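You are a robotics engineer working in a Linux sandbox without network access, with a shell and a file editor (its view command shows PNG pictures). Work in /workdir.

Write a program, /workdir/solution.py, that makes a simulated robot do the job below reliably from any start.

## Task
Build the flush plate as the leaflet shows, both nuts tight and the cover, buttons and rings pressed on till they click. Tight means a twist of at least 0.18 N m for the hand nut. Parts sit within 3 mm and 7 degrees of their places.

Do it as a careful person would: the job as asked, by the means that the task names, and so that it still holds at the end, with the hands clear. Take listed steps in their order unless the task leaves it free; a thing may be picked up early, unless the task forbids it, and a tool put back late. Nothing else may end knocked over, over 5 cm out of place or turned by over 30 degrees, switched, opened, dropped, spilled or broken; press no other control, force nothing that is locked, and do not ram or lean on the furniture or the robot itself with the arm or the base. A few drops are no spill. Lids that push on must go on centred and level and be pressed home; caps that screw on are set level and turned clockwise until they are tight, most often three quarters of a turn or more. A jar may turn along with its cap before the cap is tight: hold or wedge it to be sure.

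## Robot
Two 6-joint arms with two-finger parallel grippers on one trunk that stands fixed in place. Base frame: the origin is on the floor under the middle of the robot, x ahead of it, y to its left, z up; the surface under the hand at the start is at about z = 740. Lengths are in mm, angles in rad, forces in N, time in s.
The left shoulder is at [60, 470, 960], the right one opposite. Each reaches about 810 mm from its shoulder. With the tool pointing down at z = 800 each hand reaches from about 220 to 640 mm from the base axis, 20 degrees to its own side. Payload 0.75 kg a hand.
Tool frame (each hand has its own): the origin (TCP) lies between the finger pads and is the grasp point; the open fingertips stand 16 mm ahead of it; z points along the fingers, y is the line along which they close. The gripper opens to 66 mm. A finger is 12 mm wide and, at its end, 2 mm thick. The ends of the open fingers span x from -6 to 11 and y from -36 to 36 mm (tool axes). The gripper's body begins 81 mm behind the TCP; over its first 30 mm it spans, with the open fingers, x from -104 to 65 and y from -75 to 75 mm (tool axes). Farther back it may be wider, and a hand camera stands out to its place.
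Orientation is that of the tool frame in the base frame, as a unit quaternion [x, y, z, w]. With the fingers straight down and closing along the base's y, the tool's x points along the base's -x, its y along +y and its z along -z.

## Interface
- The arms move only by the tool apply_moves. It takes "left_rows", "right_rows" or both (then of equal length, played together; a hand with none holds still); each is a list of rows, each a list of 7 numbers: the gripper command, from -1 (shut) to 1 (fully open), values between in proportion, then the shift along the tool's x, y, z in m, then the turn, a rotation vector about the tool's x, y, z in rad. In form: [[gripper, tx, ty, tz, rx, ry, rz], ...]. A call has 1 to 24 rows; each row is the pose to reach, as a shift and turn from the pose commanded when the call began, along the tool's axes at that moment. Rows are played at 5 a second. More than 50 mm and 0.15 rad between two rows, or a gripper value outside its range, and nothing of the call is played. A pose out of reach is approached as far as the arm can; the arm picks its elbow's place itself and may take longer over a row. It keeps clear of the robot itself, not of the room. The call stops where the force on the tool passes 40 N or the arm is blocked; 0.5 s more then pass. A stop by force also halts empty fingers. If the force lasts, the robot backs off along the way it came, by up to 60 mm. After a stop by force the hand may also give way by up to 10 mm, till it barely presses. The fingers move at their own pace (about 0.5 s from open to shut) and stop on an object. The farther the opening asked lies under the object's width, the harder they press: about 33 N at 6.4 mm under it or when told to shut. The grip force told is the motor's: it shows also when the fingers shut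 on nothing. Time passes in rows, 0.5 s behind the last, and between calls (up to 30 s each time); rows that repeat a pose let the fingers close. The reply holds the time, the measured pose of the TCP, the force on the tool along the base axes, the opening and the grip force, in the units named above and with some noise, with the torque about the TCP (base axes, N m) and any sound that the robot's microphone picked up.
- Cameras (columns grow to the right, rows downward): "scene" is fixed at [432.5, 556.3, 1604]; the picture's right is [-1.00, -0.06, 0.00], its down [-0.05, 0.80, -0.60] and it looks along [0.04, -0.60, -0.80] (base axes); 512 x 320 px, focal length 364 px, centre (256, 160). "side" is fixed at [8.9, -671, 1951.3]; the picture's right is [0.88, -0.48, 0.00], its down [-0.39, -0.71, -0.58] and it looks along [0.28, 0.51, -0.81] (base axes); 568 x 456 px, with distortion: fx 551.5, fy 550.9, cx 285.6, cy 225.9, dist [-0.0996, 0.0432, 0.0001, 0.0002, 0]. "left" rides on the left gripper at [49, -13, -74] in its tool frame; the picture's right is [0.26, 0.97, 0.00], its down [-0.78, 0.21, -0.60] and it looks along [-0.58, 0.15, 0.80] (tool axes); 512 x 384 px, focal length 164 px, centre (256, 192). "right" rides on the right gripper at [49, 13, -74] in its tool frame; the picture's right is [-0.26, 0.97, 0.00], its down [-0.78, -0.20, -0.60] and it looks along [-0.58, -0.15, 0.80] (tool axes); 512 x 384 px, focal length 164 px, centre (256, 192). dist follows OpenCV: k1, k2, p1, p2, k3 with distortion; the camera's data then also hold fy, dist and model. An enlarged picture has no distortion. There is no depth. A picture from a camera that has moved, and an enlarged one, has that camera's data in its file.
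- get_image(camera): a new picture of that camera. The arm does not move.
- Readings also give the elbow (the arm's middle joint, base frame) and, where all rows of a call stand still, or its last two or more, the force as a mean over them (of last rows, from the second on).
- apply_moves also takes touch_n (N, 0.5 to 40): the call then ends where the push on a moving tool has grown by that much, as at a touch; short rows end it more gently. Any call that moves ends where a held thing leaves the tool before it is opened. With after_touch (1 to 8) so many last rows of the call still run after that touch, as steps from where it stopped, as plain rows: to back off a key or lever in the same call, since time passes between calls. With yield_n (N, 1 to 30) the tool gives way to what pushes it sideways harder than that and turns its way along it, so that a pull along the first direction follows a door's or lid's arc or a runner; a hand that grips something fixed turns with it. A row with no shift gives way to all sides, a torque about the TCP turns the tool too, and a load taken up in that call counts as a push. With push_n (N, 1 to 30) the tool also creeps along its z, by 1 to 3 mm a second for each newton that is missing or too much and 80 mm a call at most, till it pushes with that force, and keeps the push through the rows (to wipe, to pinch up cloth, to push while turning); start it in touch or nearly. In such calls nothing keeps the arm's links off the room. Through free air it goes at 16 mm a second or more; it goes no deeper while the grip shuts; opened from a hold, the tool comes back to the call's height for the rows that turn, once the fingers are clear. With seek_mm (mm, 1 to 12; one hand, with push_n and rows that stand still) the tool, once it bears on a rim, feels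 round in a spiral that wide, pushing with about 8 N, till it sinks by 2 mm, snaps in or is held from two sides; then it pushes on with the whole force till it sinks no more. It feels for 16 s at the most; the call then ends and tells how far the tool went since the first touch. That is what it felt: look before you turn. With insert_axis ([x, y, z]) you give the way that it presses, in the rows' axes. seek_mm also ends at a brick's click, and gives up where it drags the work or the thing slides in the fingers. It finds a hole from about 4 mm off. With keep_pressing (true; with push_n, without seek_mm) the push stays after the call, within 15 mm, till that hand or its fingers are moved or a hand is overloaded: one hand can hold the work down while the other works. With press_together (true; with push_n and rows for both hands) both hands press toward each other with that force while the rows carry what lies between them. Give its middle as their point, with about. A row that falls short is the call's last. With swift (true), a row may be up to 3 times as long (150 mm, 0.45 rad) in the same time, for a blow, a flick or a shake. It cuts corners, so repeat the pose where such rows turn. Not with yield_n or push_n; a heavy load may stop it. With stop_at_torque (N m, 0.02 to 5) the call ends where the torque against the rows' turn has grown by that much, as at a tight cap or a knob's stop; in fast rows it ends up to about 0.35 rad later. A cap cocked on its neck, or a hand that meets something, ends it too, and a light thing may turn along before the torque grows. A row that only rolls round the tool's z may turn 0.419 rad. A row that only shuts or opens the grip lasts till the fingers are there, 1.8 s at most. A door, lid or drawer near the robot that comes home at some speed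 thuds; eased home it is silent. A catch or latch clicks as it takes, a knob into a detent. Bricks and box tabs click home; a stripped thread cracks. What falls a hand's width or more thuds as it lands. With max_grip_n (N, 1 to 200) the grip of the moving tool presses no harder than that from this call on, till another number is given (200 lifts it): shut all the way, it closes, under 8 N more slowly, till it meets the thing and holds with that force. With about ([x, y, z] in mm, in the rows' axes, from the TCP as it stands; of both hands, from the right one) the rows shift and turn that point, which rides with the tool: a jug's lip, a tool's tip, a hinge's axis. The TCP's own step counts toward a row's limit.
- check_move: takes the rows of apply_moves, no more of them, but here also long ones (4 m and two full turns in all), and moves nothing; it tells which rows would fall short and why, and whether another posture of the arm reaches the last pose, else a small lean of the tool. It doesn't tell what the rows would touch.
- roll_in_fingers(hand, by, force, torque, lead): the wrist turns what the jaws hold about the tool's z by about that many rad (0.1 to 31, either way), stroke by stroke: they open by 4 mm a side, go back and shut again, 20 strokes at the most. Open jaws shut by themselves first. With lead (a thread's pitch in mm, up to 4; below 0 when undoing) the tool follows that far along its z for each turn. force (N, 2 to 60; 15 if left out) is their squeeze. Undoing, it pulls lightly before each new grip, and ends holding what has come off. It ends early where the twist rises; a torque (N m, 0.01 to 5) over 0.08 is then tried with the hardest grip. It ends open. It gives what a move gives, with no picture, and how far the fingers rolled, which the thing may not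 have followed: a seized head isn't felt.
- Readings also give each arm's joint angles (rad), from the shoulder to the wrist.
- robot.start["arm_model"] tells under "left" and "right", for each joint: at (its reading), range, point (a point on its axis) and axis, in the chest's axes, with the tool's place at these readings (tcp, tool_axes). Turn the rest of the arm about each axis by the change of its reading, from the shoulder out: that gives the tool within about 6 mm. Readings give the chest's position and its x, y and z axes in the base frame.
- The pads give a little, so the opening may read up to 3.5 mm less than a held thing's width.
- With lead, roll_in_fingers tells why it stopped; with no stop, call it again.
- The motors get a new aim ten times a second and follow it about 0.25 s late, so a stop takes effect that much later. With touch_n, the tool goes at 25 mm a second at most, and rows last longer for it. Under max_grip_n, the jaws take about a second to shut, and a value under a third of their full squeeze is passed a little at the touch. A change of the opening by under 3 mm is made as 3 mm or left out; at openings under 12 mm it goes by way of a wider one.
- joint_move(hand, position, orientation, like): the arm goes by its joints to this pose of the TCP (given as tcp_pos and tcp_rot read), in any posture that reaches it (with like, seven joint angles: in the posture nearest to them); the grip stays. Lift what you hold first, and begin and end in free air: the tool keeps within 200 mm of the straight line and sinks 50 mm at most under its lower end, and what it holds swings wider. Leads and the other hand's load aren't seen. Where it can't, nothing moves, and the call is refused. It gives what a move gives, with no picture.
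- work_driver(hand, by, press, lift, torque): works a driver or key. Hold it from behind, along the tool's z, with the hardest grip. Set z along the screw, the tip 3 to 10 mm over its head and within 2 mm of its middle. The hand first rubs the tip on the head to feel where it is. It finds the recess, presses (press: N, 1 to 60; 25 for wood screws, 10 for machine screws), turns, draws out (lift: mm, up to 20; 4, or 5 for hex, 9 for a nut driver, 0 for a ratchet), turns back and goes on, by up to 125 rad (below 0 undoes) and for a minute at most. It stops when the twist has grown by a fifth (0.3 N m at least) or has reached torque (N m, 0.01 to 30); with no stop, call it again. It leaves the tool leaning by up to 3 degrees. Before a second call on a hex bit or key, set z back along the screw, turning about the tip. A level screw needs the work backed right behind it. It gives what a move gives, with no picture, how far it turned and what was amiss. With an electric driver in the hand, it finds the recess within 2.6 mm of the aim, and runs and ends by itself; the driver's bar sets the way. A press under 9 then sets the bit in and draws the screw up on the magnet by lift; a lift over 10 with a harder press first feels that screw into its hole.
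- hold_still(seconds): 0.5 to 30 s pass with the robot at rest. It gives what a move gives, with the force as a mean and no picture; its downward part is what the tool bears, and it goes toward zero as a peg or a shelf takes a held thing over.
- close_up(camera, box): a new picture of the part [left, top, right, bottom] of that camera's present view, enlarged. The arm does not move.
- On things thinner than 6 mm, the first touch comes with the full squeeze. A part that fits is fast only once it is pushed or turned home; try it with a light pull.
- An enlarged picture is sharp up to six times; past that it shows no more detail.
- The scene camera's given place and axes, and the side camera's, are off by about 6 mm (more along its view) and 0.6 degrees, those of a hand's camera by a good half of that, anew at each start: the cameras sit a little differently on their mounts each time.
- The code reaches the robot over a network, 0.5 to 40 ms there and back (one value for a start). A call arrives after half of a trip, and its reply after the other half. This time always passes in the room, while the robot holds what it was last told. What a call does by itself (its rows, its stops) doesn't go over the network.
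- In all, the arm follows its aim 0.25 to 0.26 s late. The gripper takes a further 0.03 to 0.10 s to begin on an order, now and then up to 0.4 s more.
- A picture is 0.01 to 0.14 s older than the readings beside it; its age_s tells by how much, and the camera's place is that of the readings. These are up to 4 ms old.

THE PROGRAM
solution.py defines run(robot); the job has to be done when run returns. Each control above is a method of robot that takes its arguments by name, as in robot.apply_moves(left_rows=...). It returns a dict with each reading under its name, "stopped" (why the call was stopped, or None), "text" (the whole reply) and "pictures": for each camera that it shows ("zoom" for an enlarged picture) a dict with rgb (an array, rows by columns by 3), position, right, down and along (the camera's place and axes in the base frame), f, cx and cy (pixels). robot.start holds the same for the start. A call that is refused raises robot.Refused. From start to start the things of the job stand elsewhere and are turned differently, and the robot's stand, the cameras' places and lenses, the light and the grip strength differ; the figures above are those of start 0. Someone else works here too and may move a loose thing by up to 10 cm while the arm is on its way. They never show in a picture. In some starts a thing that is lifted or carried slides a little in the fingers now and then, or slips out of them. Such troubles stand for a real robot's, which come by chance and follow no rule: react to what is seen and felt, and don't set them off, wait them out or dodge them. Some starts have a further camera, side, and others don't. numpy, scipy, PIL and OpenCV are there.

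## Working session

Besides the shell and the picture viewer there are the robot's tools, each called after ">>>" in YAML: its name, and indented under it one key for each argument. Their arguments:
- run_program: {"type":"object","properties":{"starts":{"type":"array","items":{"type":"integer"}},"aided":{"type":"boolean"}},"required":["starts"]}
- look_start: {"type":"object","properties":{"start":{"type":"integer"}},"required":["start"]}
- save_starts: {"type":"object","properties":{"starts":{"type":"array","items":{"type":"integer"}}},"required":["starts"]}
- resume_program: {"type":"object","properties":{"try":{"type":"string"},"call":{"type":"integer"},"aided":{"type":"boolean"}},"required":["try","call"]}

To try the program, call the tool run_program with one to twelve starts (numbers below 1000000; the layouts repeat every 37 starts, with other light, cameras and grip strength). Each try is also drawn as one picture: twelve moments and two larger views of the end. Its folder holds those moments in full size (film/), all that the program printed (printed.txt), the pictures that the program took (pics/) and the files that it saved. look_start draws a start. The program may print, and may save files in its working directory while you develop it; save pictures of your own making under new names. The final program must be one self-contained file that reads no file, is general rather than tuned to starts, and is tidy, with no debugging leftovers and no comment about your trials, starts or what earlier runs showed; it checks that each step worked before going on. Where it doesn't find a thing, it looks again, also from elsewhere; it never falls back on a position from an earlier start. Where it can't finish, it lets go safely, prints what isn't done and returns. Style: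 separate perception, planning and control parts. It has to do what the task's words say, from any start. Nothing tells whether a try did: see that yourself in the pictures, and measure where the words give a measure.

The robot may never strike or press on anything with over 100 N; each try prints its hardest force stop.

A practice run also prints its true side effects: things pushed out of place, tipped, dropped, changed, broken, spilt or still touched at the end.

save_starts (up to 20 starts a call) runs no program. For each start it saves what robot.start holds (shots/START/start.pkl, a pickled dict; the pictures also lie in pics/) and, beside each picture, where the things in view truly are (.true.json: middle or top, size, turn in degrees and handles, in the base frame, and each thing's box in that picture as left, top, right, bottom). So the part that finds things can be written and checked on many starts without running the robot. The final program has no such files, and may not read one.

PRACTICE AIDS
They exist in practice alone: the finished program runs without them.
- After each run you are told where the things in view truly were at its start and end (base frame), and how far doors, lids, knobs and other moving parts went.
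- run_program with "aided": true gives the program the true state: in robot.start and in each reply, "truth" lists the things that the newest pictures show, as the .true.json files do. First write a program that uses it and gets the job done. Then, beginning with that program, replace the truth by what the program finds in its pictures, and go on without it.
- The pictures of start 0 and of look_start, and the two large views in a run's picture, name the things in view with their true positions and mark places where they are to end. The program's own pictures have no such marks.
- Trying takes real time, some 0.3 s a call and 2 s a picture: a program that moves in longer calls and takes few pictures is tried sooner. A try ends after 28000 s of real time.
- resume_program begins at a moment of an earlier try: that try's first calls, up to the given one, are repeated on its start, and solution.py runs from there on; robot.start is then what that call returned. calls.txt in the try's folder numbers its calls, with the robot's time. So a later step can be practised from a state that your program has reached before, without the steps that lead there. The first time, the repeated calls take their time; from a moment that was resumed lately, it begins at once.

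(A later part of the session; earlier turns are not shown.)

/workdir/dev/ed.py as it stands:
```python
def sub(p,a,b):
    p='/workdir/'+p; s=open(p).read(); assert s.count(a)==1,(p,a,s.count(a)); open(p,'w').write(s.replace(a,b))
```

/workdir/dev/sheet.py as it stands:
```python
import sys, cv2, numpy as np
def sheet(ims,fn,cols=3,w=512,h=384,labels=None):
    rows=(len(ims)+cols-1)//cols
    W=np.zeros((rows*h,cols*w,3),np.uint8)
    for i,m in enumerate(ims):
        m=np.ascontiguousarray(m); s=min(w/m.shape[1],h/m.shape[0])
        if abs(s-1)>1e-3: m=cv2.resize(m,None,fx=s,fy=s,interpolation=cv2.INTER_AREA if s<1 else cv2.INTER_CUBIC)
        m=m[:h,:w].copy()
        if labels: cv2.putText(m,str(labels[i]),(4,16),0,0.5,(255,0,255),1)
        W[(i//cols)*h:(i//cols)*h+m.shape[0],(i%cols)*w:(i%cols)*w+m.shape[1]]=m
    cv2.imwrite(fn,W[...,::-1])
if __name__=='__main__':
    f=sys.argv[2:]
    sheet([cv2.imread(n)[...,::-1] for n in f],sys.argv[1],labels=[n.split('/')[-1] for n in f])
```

```bash
cd /workdir; cat src/d_tell.py src/e_plan.py
```

```text
SEARCHED = np.array([[-175.0, -460.0], [215.0, 440.0]])
SURE, DOUBTFUL = 0.42, 0.25  # evidence for a part


def tilt_trust(kind):
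    """How far a part's outline is to be believed about its tilt: a spring's coils slant by themselves."""
    return 0.05 if kind is SPRING else 1.0


class Scene:
    """What is believed about the work place, and how the hands' pictures keep it up to date."""

    def __init__(self):
        self.plate, self.board, self.leaflet = Body(plate_shape()), Body(board_shape()), Body(leaflet_shape())
        self.furniture = [Body(fixtures_shape()), Body(room_shape())]
        self.parts = parts_list()

    @property
    def fixed(self):
        return [self.plate, self.board, self.leaflet]

    @property
    def lying(self):
        """The parts that are known to lie somewhere, built in or loose."""
        return [part for part in self.parts if part.pose is not None]

    def things(self, but=None):
        return self.fixed + [part for part in self.lying if part is not but]

    def obstacles(self, but=None):
        return self.things(but) + self.furniture

    @staticmethod
    def hand(arm):
        """The fingers of a hand and what they hold."""
        bodies = [Body(fingers_shape(arm.gap), arm.pose)]
        return bodies + [Body(arm.load.shape, arm.pose @ arm.hold)] if arm.load else bodies

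    def locate(self, arm, pictures, close=False):
        """Finds the camera in the work frame; from close by, by the assembly alone."""
        if not close and len(arm.calibration.sights) < 3:
            self.locate(arm, pictures, close=True)
        marks = [self.plate] + [part for part in self.lying if part.seated and part.kind is not SPRING]
        marks += [] if close else [self.board, self.leaflet]
        others, camera = [body for body in self.things() if body not in marks], pictures[-1].pose
        cov = arm.calibration.camera_cov(arm.q) * 1.5 + spread(0.5, 0.001)
        vague = np.trace(cov[:3, :3]) > 10 ** 2
        match, jumped = None, False
        for attempt in range(8 if vague else 3):
            wider = attempt > (3 if vague else 0)
            trial = Match(pictures, marks, cov + wider * Calibration.JUMP, camera[:3, 3], self.hand(arm), others, attempt)
            if match is None or trial.share > match.share + 0.06 * wider:
                match, jumped = trial, wider
            if match.share > 0.55 and attempt >= 2 * vague:
                break
        if match.share > (0.5 if vague or jumped else 0.3):
            arm.calibration.learn(arm.q, inv(match.moved(np.eye(4))) @ camera, match.information, jumped)
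        for picture in pictures:
            picture.pose = arm.calibration.camera(arm.q)
        return match

    def match_part(self, pictures, part, shift, tilt):
        """Matches a part that lies as believed, give or take these shifts and tilts."""
        tilt *= tilt_trust(part.kind)
        cov = spread(shift, (tilt, tilt, 0.05 if tilt_of(part.pose) > 0.05 else 0 if part.kind.round else 0.03))
        return Match(pictures, [part], cov, put(part.pose, part.kind.middle), self.things(part))

    def match_load(self, arm, pictures, slide):
        """Matches what a hand holds. It can slide along the pads and pivot between them, and may
        have done so by much more than expected."""
        fingers, load = self.hand(arm)
        axes, best = np.kron(np.eye(2), fingers.pose[:3, :3]), None
        for picture in pictures:
            picture.screens = [fingers]
        for attempt, width in enumerate((slide, 3, 3, 7, 7)):
            cov = axes @ spread((width, 0.4, width), (0.012, 0.03 * width * tilt_trust(arm.load.kind), 0.012)) @ axes.T
            match = Match(pictures, [load], cov, put(fingers.pose, PINCH), self.things(), seed=attempt)
            if best is None or match.share > best.share + 0.04:
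                best = match
            if best.share > 0.65:
                break
        return best

    def prepare(self, arm, picture):
        """Readies a picture for searching: notes where the hand was, and the board's colour."""
        picture.screens = self.hand(arm)
        points = grid(BOARD[0], (100, BOARD[1, 1]), 8).reshape(-1, 2) @ np.eye(2, 3)
        points = points[picture.shows(points, self.things(self.board))]
        if len(points) > 40:
            colours = picture.colours(points[None])[0]
            warmth = colours[:, 0] - colours[:, 2]
            arm.wood = np.median(colours[warmth >= np.median(warmth)], axis=0)
        picture.wood = arm.wood
        return picture

    def evidence(self, pictures, kind, pose, bodies):
        """How surely pictures show a part near a pose (0 to 1, or None if none shows that place),
        and its best pose."""
        middle = put(pose, kind.middle)
        near = sorted((p for p in pictures if p.shows(put(pose, kind.core), bodies).mean() > 0.5),
                      key=lambda p: norm(p.pose[:3, 3] - middle) / p.focal)[:3]
        if not near:
            return None, pose
        cov = spread(2, 0.2) if tilt_of(pose) > 0.05 else spread((2, 2, 1), (0.01, 0.01, 0))
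        match = Match(near, [Body(kind.shape, pose)], cov if kind.round else spread(5, (0.03, 0.03, 0.1)), middle, bodies)
        core = put(match.moved(pose), kind.core)
        colours = [p.likeness(core[None, shown], kind.colour) for p in near if (shown := p.shows(core, bodies)).any()]
        return match.share * min(1, 0.2 + 1.6 * np.mean(colours or [0])), match.moved(pose)

    def review(self, pictures, reach=np.inf):
        """Forgets the places of those loose parts that pictures from near by do not show there."""
        for part in self.lying:
            near = [p for p in pictures if norm(p.pose[:3, 3] - part.pose[:3, 3]) < reach
                    and p.shows(put(part.pose, part.kind.core), self.things(part)).all()]
            if near and not part.seated and self.evidence(near, part.kind, part.pose, self.things(part))[0] < DOUBTFUL:
                part.lose()

    def resting_places(self, kind, region, spacing, heaped):
        """Points of a region on which a part may lie: on the wide flat tops, or also on other things."""
        cells = grid(*region, spacing).reshape(-1, 2)
        fitted = [part for part in self.lying if part.seated]
        cells = cells[relief(cells, self.furniture[1:] + [self.leaflet]) < 0]
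        tops = relief(cells, [self.plate, self.board, *self.furniture, *fitted])
        floors = np.where(((cells > BOARD[0] - 2) & (cells < BOARD[1] + 2)).all(1), 0, COUNTER)
        floors = np.where((np.abs(cells) < PLATE_HALF).all(1), PLATE_TOP, floors)
        for cover in (part for part in self.lying if part.kind is COVER):
            on_it = (np.abs(put(inv(cover.pose), cells @ np.eye(2, 3))[:, :2]) < COVER_HALF).all(1)
            floors = np.where(on_it, cover.pose[2, 3] + COVER.height, floors)
        places = [np.c_[cells, floors + (8 if kind is BRACE else 0)]]
        if heaped:
            high = np.flatnonzero(tops > floors + 3)
            near = cKDTree(cells[high]).query(cells)[0] < kind.radius if len(high) else []
            places += [np.c_[cells, floors + height][near] for height in (-8, 6, 12, 18, 24, 30)]
        places = np.vstack(places)
        for part in self.lying:
            if not part.seated:
                local = put(inv(part.pose), places + kind.middle)
                inside = norm(local[:, :2], axis=1) < part.kind.radius if part.kind.round else part.shape.distance(local) < 0
                places = places[~inside]
        return places

    def search(self, pictures, kind, toppled=False, region=SEARCHED, heaped=False):
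        """The likeliest poses of a part, other than those of the known ones, each after its evidence."""
        bodies, spacing = self.things(), 2.5 if kind.round else 6.0
        places = self.resting_places(kind, region, spacing, heaped)
        middles = places + kind.middle
        shown = np.array([p.shows(middles, bodies) * (p.focal / norm(middles - p.pose[:3, 3], axis=1)).clip(0, 1.5) ** 2
                          for p in pictures])
        attitudes = kind.attitudes(toppled)
        scores = np.array([scan_for(kind, attitude, places, spacing, pictures, shown) for attitude in attitudes])
        found, least = [], 0.5 * scores.max(initial=0)
        while len(found) < (8 if toppled else 4) and scores.max(initial=0) > least:
            k, n = np.unravel_index(scores.argmax(), scores.shape)
            evidence, pose = self.evidence(pictures, kind, shifted(attitudes[k], places[n]), bodies)
            found.append((evidence or 0 if (clearance(put(pose, kind.core), bodies) < -1).mean() < 0.3 else 0, pose))
            alike = [np.trace(other[:3, :3].T @ attitudes[k][:3, :3]) > 2.6 for other in attitudes]
            scores[np.ix_(alike, norm(places - places[n], axis=1) < 0.5 * kind.radius + 6)] = 0
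        return sorted(found, key=lambda one: -one[0])


# ======================================================================================
# Planning
# ======================================================================================

LONGEST_STRETCH = 596.0
TRAVEL_HEIGHT = 80.0  # of the fingertips and of what they hold
STROKE_STEP = 0.135  # turn round a nut in one row
TRAVEL_STEP = np.array([0.06, 0.06, 0.1, 0.12, 0.12, 0.13])  # of each joint in one row


def pinching(spot, heading, tilt):
    """The tool's pose with the pads over a spot, and the fingertips' lowest edge at its height."""
    rotation = pointing(heading, tilt)
    return frame(spot + Z * (6 * np.cos(tilt) + 5 * abs(np.sin(tilt))) - rotation @ PINCH, rotation)


class Grip:
    """A way to hold a part: the tool's pose in the part's frame, and the width between the pads."""

    def __init__(self, tool, tilt, width, cost):
        self.tool, self.tilt, self.width, self.cost = tool, tilt, width, cost + 2.5 * tilt ** 2
        self.opening = min(width + 14, 66)


def grips(kind, pose):
    """The ways to take a part that has this pose."""
    found = [Grip(pinching((x, y, kind.tips), heading, tilt), tilt, width, cost)
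             for x, y, heading, width, cost in kind.pinches for tilt in np.radians(np.arange(-10, 51, 5))]
    if kind.round and tilt_of(pose) > 0.05:
        waist, along = put(pose, Z * kind.waist), np.arctan2(pose[1, 2], pose[0, 2])
        found += [Grip(inv(pose) @ pinching(waist - Z * depth, heading, tilt), tilt, 2 * kind.radius, 8 / depth)
                  for depth in (7, 4.5, 2) for heading in (along, along + np.pi) for tilt in np.radians(np.arange(-40, 56, 5))]
    return found


def squeezed(kind, hold, tool_in_part):
    """A part's pose in the tool's frame once the pads have centred it, and squared it if it is round."""
    spot = put(hold @ tool_in_part, PINCH)
    askew = turn_of((hold @ tool_in_part)[:3, :3]) * (1, 0, 1) * kind.round
    return nudged(hold, -np.r_[Y * spot[1], askew], spot)


def room_for_tool(poses, gap, bodies):
    """The least room that the hand has at these poses, after an allowance that grows up the hand."""
    local = tool_points(gap)
    allowance = 0.07 * norm(local - PINCH, axis=1).clip(10, 150) - 0.7
    points = np.vstack([put(pose, local) for pose in poses])
    return (clearance(points, bodies).reshape(len(poses), -1) - allowance).min()


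def points_down(tool):
    return tool[2, 2] < -0.45


def stretch_strain(stretch):
    return np.where((stretch > 200) & (stretch < LONGEST_STRETCH), (np.maximum(stretch - 545, 0) / 42) ** 2, np.inf)


def strain(calibration, tool, force=0.0):
    """How hard it is for an arm to work at a pose, pressing down; infinite where it cannot."""
    link = calibration.link
    cost = float(stretch_strain(link.stretch(inv(calibration.base) @ tool))) if points_down(tool) else np.inf
    if np.isinf(cost):
        return cost
    q = calibration.true_joints(tool) - calibration.values[4:10]
    q[1] += 0.0025 * force
    if (q < link.low + 0.06).any() or (q > link.high - 0.03).any() or abs(q[3]) > 1.5 or q[4] < 0.25:
        return np.inf
    return cost + 0.15 * q[3] ** 2 + 0.12 * q[5] ** 2


def best_tool(calibration, tools, gap, bodies, limit=np.inf, force=0.0):
    """The cost and the best of some tool poses, each of which is to be reached from above."""
    best = limit, None
    for cost, k in sorted((strain(calibration, tool, force), k) for k, tool in enumerate(tools)):
        if cost >= best[0]:
            break
        room = room_for_tool([raised(tools[k], height) for height in (0, 12, 30)], gap, bodies)
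        cost += 2 * max(0, 1 - room / 2) ** 2
        if room > 0 and cost < best[0]:
            best = cost, tools[k]
    return best if best[1] is not None else (np.inf, None)


def spun(kind, pose, tool_in_part):
    """The tool poses for all the turns of a part that come to the same."""
    return [pose @ level(0, 0, 0, spin) @ tool_in_part for spin in kind.spins]


class Move:
    """One arm takes a part from `source` with a grip, at the tool pose `take`, and sets it down at `place`."""

    def __init__(self, arm, grip, source, take, place, cost):
        self.arm, self.grip, self.source, self.take, self.place, self.cost = arm, grip, source, take, place, cost


def plan_move(arms, kind, source, targets, bodies):
    """The best move of a part from one pose to any of some others, or None."""
    options = []
    for arm in arms:
        for grip in grips(kind, source):
            ends = [[tool for pose in poses for tool in spun(kind, pose, grip.tool)] for poses in ([source], targets)]
            least = grip.cost + sum(min(strain(arm.calibration, tool) for tool in tools) for tools in ends)
            options.append((least, len(options), arm, grip, ends))
    best = None
    for least, _, arm, grip, (takes, sets) in sorted(options):
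        if least >= (best.cost if best else np.inf):
            break
        take_cost, take = best_tool(arm.calibration, takes, grip.opening, bodies + [Body(kind.shape, source)])
        if take is not None:
            set_cost, tool = best_tool(arm.calibration, sets, grip.width + 8, bodies)
            if grip.cost + take_cost + set_cost < (best.cost if best else np.inf):
                best = Move(arm, grip, source, take, tool @ inv(grip.tool), grip.cost + take_cost + set_cost)
    return best


def plan_direct(arms, kind, source, target, bodies):
    return plan_move(arms, kind, source, [target], bodies)


def free_places(kind, bodies):
    """Poses in which a part can stand on the board or on the back plate, and a cost for each."""
    cells, spots = grid(BOARD[0] - 100, BOARD[1] + 100, 2), grid(BOARD[0] + 36, BOARD[1] - 36, 8).reshape(-1, 2)
    heights, around = relief(cells, bodies), grid([-kind.radius] * 2, [kind.radius] * 2, 3).reshape(-1, 2)
    solids = [around[kind.shape.distance(np.c_[around, np.full(len(around), z)]) <= 0] for z in (1, kind.height - 4)]
    places, costs = [], []
    for floor in (0, PLATE_TOP):
        rooms = [2 * distance_transform_edt(heights < floor + z) - 1 for z in (1, 30 if kind is COVER else 1)]
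        for yaw in np.arange(0, 2 * np.pi / len(kind.spins) - 0.01, np.pi / 12):
            under = [tuple(np.round((spots.T[:, :, None] + (turn(Z * yaw)[:2, :2] @ solid.T)[:, None]
                                     - cells[0, 0, :, None, None]) / 2).astype(int)) for solid in solids]
            room = np.minimum(*[room[covered].min(1) for room, covered in zip(rooms, under)])
            free = (room > 2.5) & ((heights[under[0]] > floor - 1).mean(1) > 0.75)
            places += [level(x, y, floor, yaw) for x, y in spots[free]]
            costs += list(1.5 * np.maximum(0, 1 - room[free] / 14))
    return np.array(places).reshape(-1, 4, 4), np.array(costs)


def plan_relay(arms, kind, source, target, bodies):
    """A move to a free place from which the part can be taken on to its target, or None."""
    places, crowding = free_places(kind, bodies)
    costs = crowding.copy()
    for end in (source, target):
        least = np.full(len(places), np.inf)
        for arm in arms:
            for grip in (grip for grip in grips(kind, end) if points_down(grip.tool)):
                cost = grip.cost + best_tool(arm.calibration, spun(kind, end, grip.tool), grip.opening, bodies)[0]
                if np.isfinite(cost):
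                    tools = spun(kind, inv(arm.calibration.base) @ places, grip.tool)
                    least = np.minimum(least, cost + stretch_strain(arm.link.stretch(np.array(tools))).min(0))
        costs += least
    relays = []
    for _ in range(30):
        if len(relays) >= 4 or not np.isfinite(costs).any():
            break
        place, extra = places[costs.argmin()], crowding[costs.argmin()]
        costs[(norm(places[:, :3, 3] - place[:3, 3], axis=1) < 20) & (places[:, :3, 0] @ place[:3, 0] > 0.99)] = np.inf
        first = plan_direct(arms, kind, source, place, bodies)
        second = first and plan_direct(arms, kind, place, target, bodies)
        if second:
            first.cost += second.cost + extra
            relays.append(first)
    return min(relays, key=lambda move: move.cost, default=None)


def plan_righting(arms, kind, source, target, bodies):
    """A move that leaves a toppled part on a roomy place, as near to standing as can be, or None."""
    places, crowding = free_places(kind, bodies)
    spots = []
    for place in places[np.argsort(crowding + norm(places[:, :2, 3] - (-110, 0), axis=1) / 600)]:
        if len(spots) < 4 and all(norm(place[:3, 3] - spot[:3, 3]) > 80 for spot in spots):
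            spots.append(place)
    for tilt in np.radians((15, 45, 70, 80, 90, 100)):
        if tilt < tilt_of(source) + 0.2:
            targets = [raised(spot, 2) @ kind.grounded(k * np.pi / 6, tilt) for spot in spots for k in range(12)]
            if move := plan_move(arms, kind, source, targets, bodies):
                return move
    return None


def plan_rest(arm, bodies):
    """A free place near by on which an arm can set down what it holds."""
    kind = arm.load.kind
    places, costs = free_places(kind, bodies)
    costs += norm(places[:, :3, 3] - arm.pose[:3, 3], axis=1) / 200
    tools = np.array(spun(kind, inv(arm.calibration.base) @ places, inv(arm.hold)))
    costs += stretch_strain(arm.link.stretch(tools)).min(0)
    for place in places[np.argsort(costs)[:120:3]]:
        tools = spun(kind, raised(place, 3), inv(arm.hold))
        if best_tool(arm.calibration, tools, arm.gap + 8, bodies)[1] is not None:
            return place
    return places[costs.argmin()]


def within_reach(calibration, pose, stretch=585):
    """The pose, drawn toward the shoulder as far as the arm would be stretched more than that."""
    wrist = pose[:3, 3] - pose[:3, 2] * calibration.link.hand - put(calibration.base, calibration.link.shoulder)
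    return shifted(pose, -unit(wrist) * max(0, norm(wrist) - stretch))


def route(calibration, start, goal, points, bodies):
    """Joint postures that take the hand up, across and down. `points` ride with the tool."""
    def room(postures):
        return [clearance(put(calibration.tool(q), points), bodies).min() for q in postures]

    ends = [within_reach(calibration, raised(pose, max(0, TRAVEL_HEIGHT - put(pose, points)[:, 2].min())), 592)
            for pose in (start, goal)]
    best = None
    for back in (0, 30, 60, 100, 150):
        aside = [within_reach(calibration, shifted(end, (-back, 0, back / 3))) for end in ends] if back else []
        stops = [calibration.joints(pose, 1) for pose in (start, ends[0], *aside, ends[1], goal)]
        legs = [np.linspace(a, b, int(np.abs((b - a) / TRAVEL_STEP).max()) + 2)[1:] for a, b in zip(stops, stops[1:])]
        lack = min(25, *room([stops[1], stops[-2]])) - min(room(np.vstack(legs[1:-1])))
        if best is None or lack < best[0]:
            best = lack, np.vstack(legs)
        if lack < 3:
            break
    return best[1]


def plan_strokes(arm, nut, bodies):
    """The cost and the tool poses of the best clockwise stroke round a nut at this pose."""
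    shoulder = put(arm.calibration.base, arm.link.shoulder)
    headings = np.arctan2(*(nut[:3, 3] - shoulder)[1::-1]) - np.arange(-12, 13) * STROKE_STEP
    best = np.inf, None
    for tilt in np.radians(np.arange(0, 51, 5)):
        tools = [pinching(put(nut, Z * NUT.tips), heading, tilt) for heading in headings]
        strains = np.array([strain(arm.calibration, tool) for tool in tools])
        for k in np.flatnonzero(np.isfinite(strains)):
            if room_for_tool([tools[k]], 2 * NUT.radius + 14, bodies) < 0.5:
                strains[k] = np.inf
        for first in range(len(tools)):
            for last in range(first + 5, len(tools) + 1):
                cost = 40 / (last - first - 1) + 4 * tilt ** 2 + strains[first:last].max()
                if cost < best[0]:
                    best = cost, tools[first:last]
    return best


def view_pose(arm, target, bodies, distance=250, lean=0.8, aside=0.0):
    """A pose of the tool, leaning away from the shoulder, that has a point in the upper half of
    the camera's picture, which the fingers leave free."""
    target, calibration = np.array(target, float), arm.calibration
    heading = np.arctan2(*(target - put(calibration.base, arm.link.shoulder))[1::-1])
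    rotation = pointing(heading + aside, lean)
    camera = rotation @ calibration.camera_in_tool[:3]
    pose = frame(target - camera[:, :3] @ unit((0, -0.5, 1)) * distance - camera[:, 3], rotation)
    while room_for_tool([within_reach(calibration, pose)], arm.OPEN, bodies) < 25:
        pose = shifted(pose, (-10, 0, 3))
    return within_reach(calibration, pose)


def parking_pose(arm):
    side = np.sign(arm.link.shoulder[1])
    return arm.calibration.base @ frame(arm.link.shoulder + (220, -90 * side, 40), pointing(-0.4 * side, 0.1))


def plan_press(arms, spot, gap, bodies):
    """The arm and the tool's pose with which the fingertips best press down on a spot."""
    best = np.inf, None, None
    for arm in arms:
        for tilt in np.radians(np.arange(5, 51, 5)):
            rotations = [pointing(heading, tilt) for heading in np.arange(24) * np.pi / 12]
            tools = [frame(spot + 3 * Z - rotation @ TIP, rotation) for rotation in rotations]
            cost, tool = best_tool(arm.calibration, tools, gap, bodies, force=30)
            if cost + 4 * tilt ** 2 < best[0]:
                best = cost + 4 * tilt ** 2, arm, raised(tool, -3)
    return best[1:]
```

```bash
cd /workdir; cat src/f_arm.py; cat dev/job.py; cat dev/harness.py; cat dev/t17.py dev/t18.py; cat dev/build.py dev/summ.py
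```

```text
# ======================================================================================
# Control
# ======================================================================================

class Arm:
    """One arm with its hand and camera. Poses are true poses of the tool in the work frame."""

    SAG = np.array([0, 10, 0, 0, 0, 0]) / 1000  # how far a joint gives under the arm's weight
    PLAY = np.array([2.0, 15.5, 2.8, 2, 1.5, 2.5]) / 1000  # how far a joint's order leads before it moves
    STEP = np.array([0.5, 0.5, 0.8, 1.2, 1.2, 1.5]) / 1000  # the least turn that is worth an order
    STIFFNESS = np.array([43, 265, 227, 78, 37, 10.4]) * 1000  # N mm per rad
    OPEN = 66.0

    def __init__(self, robot, side):
        self.robot, self.side, start = robot, side, robot.start
        model, chest = start['arm_model'][side], np.round(np.array(start['chest position']) / 5) * 5
        self.link = Linkage(model, chest)
        self.aim = self.link.forward(self.link.inverse(frame(model['tcp'] + chest, np.transpose(model['tool_axes']))))
        self.blank = Picture(start['pictures'][side])
        self.told_mount = inv(self.aim) @ self.blank.told
        self.clicked, self.wood = False, None
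        self._read(start)
        self.order, self.slack, self.opening = self.q, self.SAG, self.OPEN
        self.calibration, self.load, self.hold, self.parked = None, None, None, False

    def _read(self, reply):
        side = self.side
        self.told = frame(reply[side + '_tcp_pos'], Rotation.from_quat(reply[side + '_tcp_rot']).as_matrix())
        self.q = self.link.fuse(self.told, reply[side + '_joint angles'])
        self.force, self.torque = np.array(reply[side + '_force']), np.array(reply[side + '_ft_torque'])
        self.gap, self.squeeze = reply[side + '_finger_gap'], reply[side + '_grip_force']
        self.stopped = reply.get('stopped')
        self.clicked |= 'snap' in (reply.get('heard') or '')

    @property
    def pose(self):
        return self.calibration.tool(self.q)

    def send(self, orders, **options):
        """Plays joint orders, a row each or more. Tells whether they ran to their end."""
        poses, last = [], self.aim
        for order in orders:
            step = step_between(last, self.link.forward(np.clip(order, self.link.low + 0.01, self.link.high - 0.01)))
            count = int(max(norm(step[:3]) / 48, norm(step[3:]) / 0.145)) + 1
            poses += [nudged(last, step * (k + 1) / count) for k in range(count)]
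            last = poses[-1]
        for first in range(0, len(poses), 24):
            steps = [inv(self.aim) @ pose for pose in poses[first:first + 24]]
            rows = [[float(v) for v in (2 * self.opening / self.OPEN - 1, *s[:3, 3] / 1000, *turn_of(s[:3, :3]))]
                    for s in steps]
            self._read(self.robot.apply_moves(**{self.side + '_rows': rows}, **options))
            self.aim, self.order = poses[first + len(rows) - 1], np.clip(orders[-1], self.link.low + 0.01, self.link.high - 0.01)
            if self.stopped:
                self.aim, self.order, self.slack = self.told, self.q, self.SAG
                return False
        return True

    def follow(self, postures, rest=0, opening=None, afresh=True, push=0.0, **options):
        """Goes through joint postures, and takes up each joint's play where it turns round.

        With an opening, the fingers move first. With a push, they press down on what they hold.
        Unless it starts afresh, the orders keep what they lead the joints by."""
        start, orders = self.q, []
        if afresh:
            self.slack = np.clip(self.order - start + self.SAG, -self.PLAY, self.PLAY)
        if opening is not None:
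            self.opening, orders = opening, [self.order]
        first = start - self.SAG + self.slack if afresh else self.order
        at, order, slack = start, first + self.lean(push, PINCH), self.slack
        for posture in postures:
            moves = np.abs(posture - at) > self.STEP
            taut = np.where(moves, np.sign(posture - at) * self.PLAY, slack)
            order = order + moves * (posture - at) + taut - slack
            at, slack = np.where(moves, posture, at), taut
            orders.append(order)
        if not self.send(orders + orders[-1:] * rest, **options):
            return False
        felt = np.clip(self.slack + (self.order - first) - (self.q - start), -self.PLAY, self.PLAY)
        self.slack = np.where(np.abs(at - start) > 0.015, slack, felt)
        return True

    def postures(self, goals, pace):
        """Postures along straight lines through the goals, about `pace` mm apart."""
        last, postures = self.pose, []
        for goal in goals:
            step = step_between(last, goal)
            count = int(max(norm(step[:3]), 300 * norm(step[3:])) / pace) + 1
            postures += [self.calibration.joints(nudged(last, step * (k + 1) / count), 1) for k in range(count)]
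            last = goal
        return postures

    def go(self, *goals, pace=28, **options):
        return self.follow(self.postures(goals, pace), **options)

    def set_gap(self, opening, **options):
        self.opening = float(np.clip(opening, 0, self.OPEN))
        self.send([self.order] * 3, **options)

    def miss(self, goal, point=np.zeros(3)):
        """How far a point of the tool is above its goal, and the step that it would still be off
        if the shoulder alone, the least precise joint, took it to that height."""
        pose = self.pose
        at, error = put(pose, point), np.r_[put(goal, point) - put(pose, point), step_between(pose, goal)[3:]]
        arc = self.jacobian(at)[:, 1]
        return -error[2], error - arc * error[2] / arc[2]

    def jacobian(self, at):
        base = self.calibration.base
        true = self.q + self.calibration.values[4:10]
        return np.kron(np.eye(2), base[:3, :3]) @ self.link.jacobian(true, put(inv(base), at))

    def trim(self, goal, point, drop=0.0, gain=0.8, onward=0.0):
        """Corrects part of what the tool is off its goal, and lowers it along the shoulder's arc.
        The other joints also make up for a goal that sinks onward."""
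        error, jacobian = self.miss(goal, point)[1], self.jacobian(put(self.pose, point))
        ahead = self.miss(raised(goal, -onward), point)[1] - error
        error[3:] -= np.clip(error[3:], (-0.008, -0.008, 0), (0.008, 0.008, 0))
        change = np.linalg.solve(jacobian, gain * error + ahead)
        change[1] -= drop / jacobian[2, 1]
        if drop >= 0 and -0.012 < change[1] < 0:
            change[1] = 0
        return self.follow([self.q + change / 2, self.q + change], afresh=False)

    def lean(self, force, point):
        """What the orders must lead by for a point of the tool to press down with a force."""
        return -force * self.jacobian(put(self.pose, point))[2] / self.STIFFNESS

    def bear(self, postures, force, point, **options):
        """Goes through postures while a point of the tool presses down."""
        self.slack = self.PLAY * (0, 1, 0, 0, 0, 0)
        lead = self.slack - self.SAG + self.lean(1, point) * np.reshape(force, (-1, 1))
        return self.send(list(np.array(postures) + lead), **options)

    def ease(self):
        """Takes off any push, and stays where it is."""
        self.bear([self.q] * 2, 0, PINCH)

    def rub(self, goal, point, width, force=3.0):
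        """Slides a point of the tool in a spiral round its goal, under a light push."""
        jacobian = self.jacobian(put(goal, point))
        across = unit(jacobian[:3, 0])  # the waist is soft, so friction takes more of this way
        rows, offsets = 18, []
        for k in range(rows):
            radius = width * min(1, (k + 2) / (rows - 4))
            offsets.append(np.cross(across, Z) * radius * np.cos(k) + across * (radius + 2.5) * np.sin(k))
        middle = self.calibration.joints(goal)
        return self.bear([middle + np.linalg.solve(jacobian, np.r_[offset, 0, 0, 0])
                          for offset in [0 * Z, *offsets, 0 * Z, 0 * Z]], force, point)

    def snap(self, around=None):
        """A picture of the hand camera, or an enlarged one that holds the given points."""
        if around is None:
            return self._placed(self.robot.get_image(camera=self.side)['pictures'][self.side])
        wide = self.blank
        wide.pose = self.calibration.camera(self.q)
        pixels = np.clip(wide.project(around)[0], 0, wide.size)
        half = wide.size / 2 * np.clip(((np.ptp(pixels, axis=0) + 12) / wide.size).max(), 1 / 6, 0.9)
        middle = np.clip((pixels.min(0) + pixels.max(0)) / 2, half, wide.size - half)
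        return self._placed(self._enlarged(middle - half, middle + half))

    def mosaic(self):
        """The camera's whole view, put together from its enlarged quarters at one exposure."""
        whole, half = self.snap().rgb, self.blank.size // 2
        tiles = {(i, j): self._enlarged(half * (i, j), half * (i + 1, j + 1)) for i in (0, 1) for j in (0, 1)}
        for (i, j), tile in tiles.items():
            quarter = whole[j * half[1]:(j + 1) * half[1], i * half[0]:(i + 1) * half[0]]
            tiles[i, j] = dict(tile, rgb=tile['rgb'] * (quarter.mean((0, 1)) / tile['rgb'].mean((0, 1))))
        return self._placed(dict(tiles[0, 0], rgb=np.vstack([np.hstack([tiles[i, j]['rgb'] for i in (0, 1)])
                                                             for j in (0, 1)])))

    def _enlarged(self, low, high):
        return self.robot.close_up(camera=self.side, box=[int(round(v)) for v in (*low, *high)])['pictures']['zoom']

    def _placed(self, data):
        picture = Picture(data)
        self.q = self.link.inverse(picture.told @ inv(self.told_mount))
        picture.pose = self.calibration.camera(self.q)
        return picture
"""dev wrappers: prints, pictures, truth"""
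from harness import *
import functools,traceback
B=Builder
NOW={'show':True}
def say(s,*a): print('[%d]'%s.robot.n,*a)
def tell(s,p,at=None):
    if not hasattr(s.robot,'last_truth') or getattr(s,'o',None) is None: return
    c=[t for t in s.robot.last_truth if t['name']==TRUTH.get(p.name,p.name)]; at=p.seat[:3,3] if at is None else at
    if c:
        t=min(c,key=lambda t:norm(t['centre']-s.o-at)); print('     truth',p.name,t['centre']-s.o,'yaw',t['yaw'],'tilt',t['tilt'],np.array(t['foot_top_z'])-749)
def show(s,a,pic,tag,extra=()):
    if not NOW['show']: return
    im=draw(pic,s.scene.things()+s.scene.hand(a)+list(extra),scale=1.5 if pic.size[0]<700 else 1,spacing=6,im=None if pic.size[0]>=700 else None) if 0 else draw(pic,s.scene.things()+s.scene.hand(a)+list(extra),scale=2 if pic.size[0]<700 else 1,spacing=6)
    cv2.imwrite('v%04d_%s.jpg'%(s.robot.n,tag),im[...,::-1])
def wrapm(cls,name):
    def deco(f):
        orig=getattr(cls,name)
        setattr(cls,name,lambda s,*a,**k:f(orig,s,*a,**k))
    return deco
@wrapm(Arm,'_read')
def _(o,s,r):
    o(s,r)
    if r.get('stopped'): print('   STOP',r['stopped'],'F',s.force,'T',s.torque)
    if r.get('heard'): print('   HEARD',repr(r['heard']))
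@wrapm(Scene,'locate')
def _(o,s,a,pics,close=False):
    m=o(s,a,pics,close); NOW['pics']=pics
    if m.share<.5 or norm(m.step[:3])>3 or close: print('      locate',a.side,m.step*MR,'share %.2f n %d'%(m.share,m.count))
    return m
@wrapm(Scene,'match_part')
def _(o,s,pics,p,*r,**k):
    m=o(s,pics,p,*r,**k); NOW['m']=m; return m
@wrapm(Scene,'match_load')
def _(o,s,*r,**k):
    m=o(s,*r,**k); NOW['m']=m; return m
@wrapm(Scene,'search')
def _(o,s,pics,kind,toppled=False,*r,**k):
    t=time.process_time(); f=o(s,pics,kind,toppled,*r,**k)
    print('    search',[n for n,v in KINDS.items() if v is kind][0],'toppled' if toppled else '','%.1fs'%(time.process_time()-t),' | '.join('%.2f %s t%.0f'%(e,np.round(p[:3,3]).astype(int),np.degrees(tilt_of(p))) for e,p in f[:3])); return f
@wrapm(Part,'lose')
def _(o,s,*r): print('   LOSE',s.name); o(s,*r)
@wrapm(B,'see_part')
def _(o,s,a,p,*r,**k):
    try: return o(s,a,p,*r,**k)
    finally:
        m=NOW['m']; say(s,'  part',p.name,m.step*MR,'share %.2f n %d'%(m.share,m.count),None if p.pose is None else p.pose[:3,3]); show(s,a,NOW['pics'][1],'part')
        if p.pose is not None: tell(s,p,p.pose[:3,3])
@wrapm(B,'see_load')
def _(o,s,a,*r,**k):
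    o(s,a,*r,**k); m=NOW['m']; A=np.kron(np.eye(2),a.pose[:3,:3]); P=a.pose@a.hold
    say(s,'  held',A.T@m.step*MR,'share %.2f n %d'%(m.share,m.count),'at',P[:3,3],'axis',P[:2,2]*1e3,'gap',a.gap); show(s,a,NOW['pics'][1],'held')
@wrapm(B,'line_up')
def _(o,s,a,g,pt,*r,**k):
    n=s.robot.n; o(s,a,g,pt,*r,**k); h,e=a.miss(g,pt); say(s,'    up %d h %.1f'%(s.robot.n-n,h),e*MR)
@wrapm(B,'lower')
def _(o,s,a,g,pt,*r,**k):
    n=s.robot.n; h=o(s,a,g,pt,*r,**k); say(s,'    low %d h %.1f'%(s.robot.n-n,h),a.miss(raised(g,h),pt)[1]*MR,'Fz',a.force[2]); return h
@wrapm(Arm,'rub')
def _(o,s,g,pt,w,*r,**k):
    x=o(s,g,pt,w,*r,**k); print('        rub',w,'h %.1f'%s.miss(g,pt)[0],'Fz',s.force[2]); return x
@wrapm(B,'take')
def _(o,s,p,m):
    say(s,'TAKE',p.name,m.arm.side,'tilt',round(np.degrees(m.grip.tilt)),'w',m.grip.width,'cost %.1f'%m.cost,'from',p.pose[:3,3],'to',m.place[:3,3]); o(s,p,m)
@wrapm(B,'stroke')
def _(o,s,a,tools,back,tw):
    r=o(s,a,tools,back,tw); c=[c for c in s.robot.calls[-4:] if 'stop_at_torque' in c[1]][-1][2]
    say(s,'    stroke %.2f'%r[0],r[1],'gap',c[a.side+'_finger_gap'],'Tz',c[a.side+'_ft_torque'][2],'Fz',c[a.side+'_force'][2],'back',a.miss(back[0],PINCH)[0].round(1)); return r
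@wrapm(B,'tighten')
def _(o,s,n):
    dump(s,'tighten '+n.name); say(s,'TIGHTEN',n.name)
    if NOW.get('skip'): return
    o(s,n)
@wrapm(B,'press')
def _(o,s,p): say(s,'PRESS',p.name); o(s,p)
@wrapm(B,'survey')
def _(o,s,*a):
    say(s,'SURVEY',*a); pics=o(s,*a)
    if pics and NOW['show']: sheet([draw(p,s.scene.things(),scale=1,spacing=8) for p in pics],'v%04d_survey.jpg'%s.robot.n,cols=3,w=640,h=480)
    return pics
@wrapm(B,'look_closer')
def _(o,s,*a):
    say(s,'CLOSER',*a); pics=o(s,*a)
    if NOW['show']: sheet([draw(p,s.scene.things(),scale=1,spacing=8) for p in pics],'v%04d_closer.jpg'%s.robot.n,cols=3,w=512,h=384)
    return pics
@wrapm(Scene,'evidence')
def _(o,s,pics,kind,pose,bodies):
    r=o(s,pics,kind,pose,bodies)
    if NOW.get('insp'): print('    evidence',[n for n,v in KINDS.items() if v is kind][0],pose[:3,3],'%.2f'%(r[0] or -1),r[1][:3,3])
    return r
@wrapm(B,'inspect')
def _(o,s,parts):
    dump(s,'inspect'); say(s,'INSPECT'); NOW['insp']=1; o(s,parts); NOW['insp']=0
@wrapm(Arm,'follow')
def _(o,s,postures,*r,**k):
    drops=NOW.get('drops',{})
    if s.load and drops.get(s.load.name) and len(postures)>8 and k.get('rest')==1:
        drops[s.load.name]-=1; rng=NOW['rng']; n=int(len(postures)*rng.uniform(.15,.85)); postures=list(postures)
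        o(s,postures[:n]); print('   DROP',s.load.name,(s.pose@s.hold)[:3,3]); s.opening=min(66,s.gap+14); o(s,postures[n:n+2]); s.set_gap(0); s.stopped='dropped'
        return False
    return o(s,postures,*r,**k)
@wrapm(B,'fit')
def _(o,s,p):
    if p.seated: return
    if NOW.get('until')==p.name: raise KeyboardInterrupt
    dump(s,'fit '+p.name); say(s,'FIT',p.name,'cpu %.0f'%time.process_time(),time.strftime('%H:%M:%S'),'clock',s.robot.calls[-1][2].get('clock'))
    if not NOW.get('goon'): return o(s,p)
    try: o(s,p)
    except Lost as e: print('Not done (going on):',e)
def byname(s): return {p.name:p for p in s.scene.parts}
def go(robot,run=None,ck=None,first=None,**opt):
    NOW.update(opt); NOW['rng']=np.random.default_rng(int(abs(robot.start['left_tcp_pos'][0]*10))+opt.get('seed',0)); out=sys.stdout; sys.stdout=open('o.txt','w',buffering=1)
    if run:
        s=restore(robot,run,ck); s.get_bearings=lambda:None; B.get_bearings=lambda s:None; del s.get_bearings
    else:
        s=B(Log(robot)); s.o=origin(robot.start['truth']) if robot.start.get('truth') else None
    try:
        if first: first(s)
        s.build()
    except KeyboardInterrupt: pass
    except Exception: traceback.print_exc(file=sys.stdout); traceback.print_exc(file=out)
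    s.robot.save(); sys.stdout.flush(); sys.stdout=out
    print(''.join(l[:90].strip()+'; ' for l in open('o.txt') if any(k in l for k in ('Not done','is built'))),'calls',s.robot.n,'MB',__import__('resource').getrusage(0).ru_maxrss//1024)
def from_truth(s,T,parts):
    T=list(T)
    for p in parts:
        c=[t for t in T if t['name']==TRUTH.get(p.name,p.name)]
        if p.pose is not None: c.sort(key=lambda t:norm(t['centre'][:2]-s.o[:2]-p.pose[:2,3]))
        if not c: print('no truth for',p.name); continue
        t=c[0]; T.remove(t)
        p.pose=level(t['centre'][0]-s.o[0],t['centre'][1]-s.o[1],t['foot_top_z'][0]-749,0 if p.kind.round else np.radians(t['yaw']+90))
"""dev harness: logging, checkpoints, resume"""
import sys,pickle,os,time,io,json,glob
sys.path.insert(0,'/workdir/dev')
import built
from built import *
from sheet import sheet
np.set_printoptions(precision=2,suppress=True,linewidth=200)
MR=np.array([1,1,1,1e3,1e3,1e3])
KINDS={n:v for n,v in vars(built).items() if isinstance(v,Kind)}
class Log:
    def __init__(s,robot,first=0):
        s._r=robot; s.start=robot.start; s.Refused=robot.Refused; s.calls=[('start',{},robot.start,None)]; s.first=first; s.tag=None; s.truth={}; s._t(robot.start)
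    def _t(s,r):
        if r.get('truth'): s.last_truth=r['truth']
    @property
    def n(s): return s.first+len(s.calls)-1
    def __getattr__(s,k):
        f=getattr(s._r,k)
        def g(**kw):
            r=f(**kw); s._t(r); c=dict(r)
            if c.get('pictures'):
                c['pictures']={n:dict(p,rgb=cv2.imencode('.jpg',p['rgb'],[1,97])[1]) for n,p in c['pictures'].items()}
            s.calls.append((k,kw,c,s.tag)); return r
        return g
    def save(s): pickle.dump((s.first,s.calls),open('log.pkl','wb'))
def load_log(run):
    first,calls=pickle.load(open(glob.glob('/workdir/runs/%s*/log.pkl'%run)[0],'rb'))
    for c in calls[1:]:
        for p in (c[2].get('pictures') or {}).values(): p['rgb']=cv2.imdecode(p['rgb'],1)
    return first,calls
def dump(job,name):
    ids={id(v):('kind',n) for n,v in KINDS.items()}; ids.update({id(v.shape):('shape',n) for n,v in KINDS.items()}); ids[id(job.robot)]=('robot','')
    class P(pickle.Pickler):
        def persistent_id(s,o): return ids.get(id(o))
    P(open('ck_%04d_%s.pkl'%(job.robot.n,name.replace(' ','_')),'wb')).dump(job)
def restore(robot,run,name):
    f=sorted(glob.glob('/workdir/runs/%s*/ck_*%s*.pkl'%(run,name)))[-1]; R=Log(robot,int(f.split('ck_')[1][:4])) if robot else None
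    class U(pickle.Unpickler):
        def persistent_load(s,i): return R if i[0]=='robot' else KINDS[i[1]] if i[0]=='kind' else KINDS[i[1]].shape
    return U(open(f,'rb')).load()
def draw(pic,bodies,screens=(),scale=2,spacing=4,im=None,col=(0,255,0)):
    if im is None: im=cv2.resize(pic.rgb.clip(0,255).astype(np.uint8),None,fx=scale,fy=scale,interpolation=cv2.INTER_CUBIC)
    o=Outline(pic,bodies,screens,spacing)
    for p,w in zip(o.pixels,o.weights):
        cv2.circle(im,tuple(int(round(x*16)) for x in ((p+.5)*scale-.5)),int(7*scale),col if w>.9 else (255,0,255),-1,cv2.LINE_AA,4)
    return im
def shot(n):
    s=pickle.load(open('/workdir/shots/%d/start.pkl'%n,'rb')); T=list({(t['name'],tuple(t['centre'])):t for f in glob.glob('/workdir/shots/%d/pics/*.true.json'%n) for t in json.load(open(f))['things']}.values())
    return s,T
def origin(T):
    for name,d in (('back plate',(0,0)),('flush plate board',(30,-10))):
        for t in T:
            if t['name']==name: return np.array([t['centre'][0]-d[0],t['centre'][1]-d[1],749.])
TRUTH={'far hand nut':'hand nut','near hand nut':'hand nut','spring on the red rod':'return spring','spring on the blue rod':'return spring'}
"""believed vs true position of the load near its place"""
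from harness import *
import re
want=sys.argv[1]
for d in sorted(glob.glob('/workdir/runs/%s*'%sys.argv[2])):
    try: first,calls=pickle.load(open(d+'/log.pkl','rb'))
    except Exception: continue
    name=None; out={}
    for l in open(d+'/o.txt'):
        m=re.match(r'\[(\d+)\] TAKE (.*) (left|right) tilt (\S+)',l)
        if m: name,side,tilt=m[2],m[3],m[4]; key=(name[-12:],side,tilt,m[1])
        m=re.match(r'\[(\d+)\]   held .* at \[(.*?)\]',l)
        if m and want in name:
            n=int(m[1]); p=np.array(m[2].split(),float); c=calls[n-first][2]; T=c.get('truth') or []
            if norm(p[:2])>50 or p[2]>75: continue
            br=[t for t in T if t['name']=='cross brace']; me=[t for t in T if t['name']==TRUTH.get(name,name)]
            if not br or not me: continue
            o=np.r_[br[0]['centre'][:2],749]; h={'spring':7,'nut':8.5,'rod':17,'button':12,'ring':5.5}[want.strip()]
            t=min((np.array(t['centre'])-o-(0,0,h) for t in me),key=lambda t:norm(t-p))
            ray=np.array(c['pictures']['zoom']['along']); cam=np.array(c['pictures']['zoom']['position']); ray=unit(np.array(t)+o+(0,0,h)-cam)
            out.setdefault(key,[]).append(np.r_[p-t,(p-t)@ray])
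    for k,v in out.items(): print(d.split('/')[-1],k,len(v),np.mean(v,0))
from harness import *
import re
D=[]
for d in sorted(glob.glob('/workdir/runs/03[6-9]_*')):
    try: first,calls=pickle.load(open(d+'/log.pkl','rb'))
    except Exception: continue
    run=d.split('/')[-1]+'/.'; name=None; seen={}
    for l in open(d+'/o.txt'):
        m=re.match(r'\[(\d+)\] TAKE (.*) (left|right) tilt (\S+)',l)
        if m: name,side,tilt,key=m[2],m[3],int(m[4]),m[1]
        m=re.match(r'\[(\d+)\]   held .* at \[(.*?)\].*gap (\S+)',l)
        if m and 'spring' in name:
            n=int(m[1]); p=np.array(m[2].split(),float)
            if norm(p[:2]-(0,42*np.sign(p[1])))>8 or p[2]>80 or seen.get(key,0)>=3: continue
            zs=[k for k in (n,n-1) if calls[k-first][0]=='close_up']; c=calls[zs[-1]-first][2]; T=c.get('truth') or []
            w=calls[zs[-1]-first-1][2]; T=T+w.get('truth',[])
            ref=[np.array(t['centre'][:2])-o for t in T for nm,o in (('cross brace',(0,0)),('back plate',(0,0)),('red push rod',(0,42)),('blue push rod',(0,-42))) if t['name']==nm]
            nuts=[t['centre'][:2] for t in T if t['name']=='hand nut']
            me=[t for t in T if t['name']=='return spring']
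            if not ref or not me: continue
            o=np.r_[np.mean(ref,0),749]; t=min(me,key=lambda t:norm(np.array(t['centre'])-o-(0,0,7)-p))
            cks=sorted(f for f in glob.glob(d+'/ck_*') if int(f.split('ck_')[1][:4])>n)
            if not cks: continue
            s=restore(None,run,cks[0].split('ck_')[1][:-4]); a=s.arms[side=='right']
            z=dict(c['pictures']['zoom']); z['rgb']=cv2.imdecode(z['rgb'],1); pic=a._placed(z); pic.screens=[Body(fingers_shape(float(m[3])),a.pose)]
            seen[key]=seen.get(key,0)+1
            D.append(dict(run=run,n=n,pic=pic,tool=a.pose,true=np.array(t['centre'])-o-(0,0,7),yaw=t['yaw'],tilt=t['tilt'],believed=p,grip=tilt,rod=level(0,42*np.sign(p[1]),8)))
pickle.dump(D,open('/tmp/held.pkl','wb')); print(len(D),sum(d['tilt']<=1 for d in D))
"""concatenate src into dev/built.py ; with argument 'final' also into solution.py"""
import glob,sys
s=''.join(open(f).read() for f in sorted(glob.glob('/workdir/src/*.py')))
open('/workdir/dev/built.py','w').write(s)
if 'final' in sys.argv: open('/workdir/solution.py','w').write(s)
"""summary of dev runs: python dev/summ.py 036"""
import sys,glob,re
for d in sorted(glob.glob('/workdir/runs/%s*'%sys.argv[1])):
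    try: L=open(d+'/o.txt').read().split('\n')
    except Exception: continue
    out=[]; last=None; nuts=[]; rubs=0; cur=None; strokes=0
    for l in L:
        m=re.match(r'\s+truth (far|near) hand nut .*yaw (\S+) tilt (\S+) \[\s*(\S+)',l)
        if m:
            last=(float(m[2]),m[4])
            if cur is not None: cur[1]=last
        if 'TIGHTEN' in l: cur=[last,last,0,[]]; nuts.append(cur)
        if 'FIT' in l: cur=None
        if cur and 'stroke' in l:
            cur[2]+=1
            if 'True' in l: cur[3].append(l.split()[2]+'/'+l.split('Tz')[1].split()[0])
        rubs+='rub' in l
    takes=[re.match(r'.*TAKE (.*) (left|right) tilt (\S+).*cost (\S+)',l) for l in L if 'TAKE' in l]
    print(d.split('/')[-1],'built' if any('is built' in l for l in L) else 'FAILED','takes',len(takes),'maxcost',max([float(t[4]) for t in takes] or [0]),'rubs',rubs,
      'nuts',['%.0fdeg z%s n%d %s'%((a[0]-b[0])%360,b[1],n,' '.join(t)) for a,b,n,t in nuts if a],'cpu',[l.split('cpu')[1].split()[0] for l in L if 'cpu' in l][-1:])
    for l in L:
        if any(k in l for k in ('Trying','Not done','While','Error')) or ('HEARD' in l and "'snap'" not in l) or ('STOP' in l and 'torque grew' not in l and 'left the tool' not in l): print('     ',l[:130])
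```

```bash
cd /workdir/dev; python - <<'E'
from ed import sub
sub('harness.py',"f=sorted(glob.glob('/workdir/runs/%s*/ck_*%s*.pkl'%(run,name)))[-1];","f=sorted(glob.glob('/workdir/runs/%s/ck_*%s*.pkl'%(run,name)) or glob.glob('/workdir/runs/%s*/ck_*%s*.pkl'%(run,name)))[-1];")
sub('harness.py',"glob.glob('/workdir/runs/%s*/log.pkl'%run)[0]","(glob.glob('/workdir/runs/%s/log.pkl'%run) or glob.glob('/workdir/runs/%s*/log.pkl'%run))[0]")
sub('t18.py',"run=d.split('/')[-1]+'/.'","run=d.split('/')[-1]")
E
ls ../runs | tail -30; PYTHONPATH=$PYTHONPATH:. timeout 560 python t18.py
```

```text
036_start19
036_start5
036_start7
036_start8
037_start12
037_start13
037_start14
037_start15
037_start16
037_start19
037_start20
037_start23
037_start4
037_start7
038_start1
038_start12
038_start15
038_start19
038_start20
038_start23
038_start4
038_start7
039_start10
039_start11
039_start15
039_start2
039_start3
039_start4
039_start6
039_start9Traceback (most recent call last):
  File "<stdin>", line 2, in <module>
  File "/workdir/dev/ed.py", line 2, in sub
    p='/workdir/'+p; s=open(p).read(); assert s.count(a)==1,(p,a,s.count(a)); open(p,'w').write(s.replace(a,b))
                       ~~~~^^^
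FileNotFoundError: [Errno 2] No such file or directory: '/workdir/harness.py'
Traceback (most recent call last):
  File "/workdir/dev/t18.py", line 24, in <module>
    s=restore(None,run,cks[0].split('ck_')[1][:-4]); a=s.arms[side=='right']
  File "/workdir/dev/harness.py", line 37, in restore
    f=sorted(glob.glob('/workdir/runs/%s*/ck_*%s*.pkl'%(run,name)))[-1]; R=Log(robot,int(f.split('ck_')[1][:4])) if robot else None
      ~~~~~~~~~~~~~~~~~~~~~~~~~~~~~~~~~~~~~~~~~~~~~~~~~~~~~~~~~~~~~^^^^
IndexError: list index out of range
```

```bash
cd /workdir/dev; python - <<'E'
from ed import sub
sub('dev/harness.py',"f=sorted(glob.glob('/workdir/runs/%s*/ck_*%s*.pkl'%(run,name)))[-1];","f=sorted(glob.glob('/workdir/runs/%s/ck_*%s*.pkl'%(run,name)) or glob.glob('/workdir/runs/%s*/ck_*%s*.pkl'%(run,name)))[-1];")
sub('dev/harness.py',"glob.glob('/workdir/runs/%s*/log.pkl'%run)[0]","(glob.glob('/workdir/runs/%s/log.pkl'%run) or glob.glob('/workdir/runs/%s*/log.pkl'%run))[0]")
sub('dev/t18.py',"run=d.split('/')[-1]+'/.'","run=d.split('/')[-1]")
E
PYTHONPATH=$PYTHONPATH:. timeout 560 python t18.py; cat sheet.py
```

```text
103 51
import sys, cv2, numpy as np
def sheet(ims,fn,cols=3,w=512,h=384,labels=None):
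    rows=(len(ims)+cols-1)//cols
    W=np.zeros((rows*h,cols*w,3),np.uint8)
    for i,m in enumerate(ims):
        m=np.ascontiguousarray(m); s=min(w/m.shape[1],h/m.shape[0])
        if abs(s-1)>1e-3: m=cv2.resize(m,None,fx=s,fy=s,interpolation=cv2.INTER_AREA if s<1 else cv2.INTER_CUBIC)
        m=m[:h,:w].copy()
        if labels: cv2.putText(m,str(labels[i]),(4,16),0,0.5,(255,0,255),1)
        W[(i//cols)*h:(i//cols)*h+m.shape[0],(i%cols)*w:(i%cols)*w+m.shape[1]]=m
    cv2.imwrite(fn,W[...,::-1])
if __name__=='__main__':
    f=sys.argv[2:]
    sheet([cv2.imread(n)[...,::-1] for n in f],sys.argv[1],labels=[n.split('/')[-1] for n in f])
```

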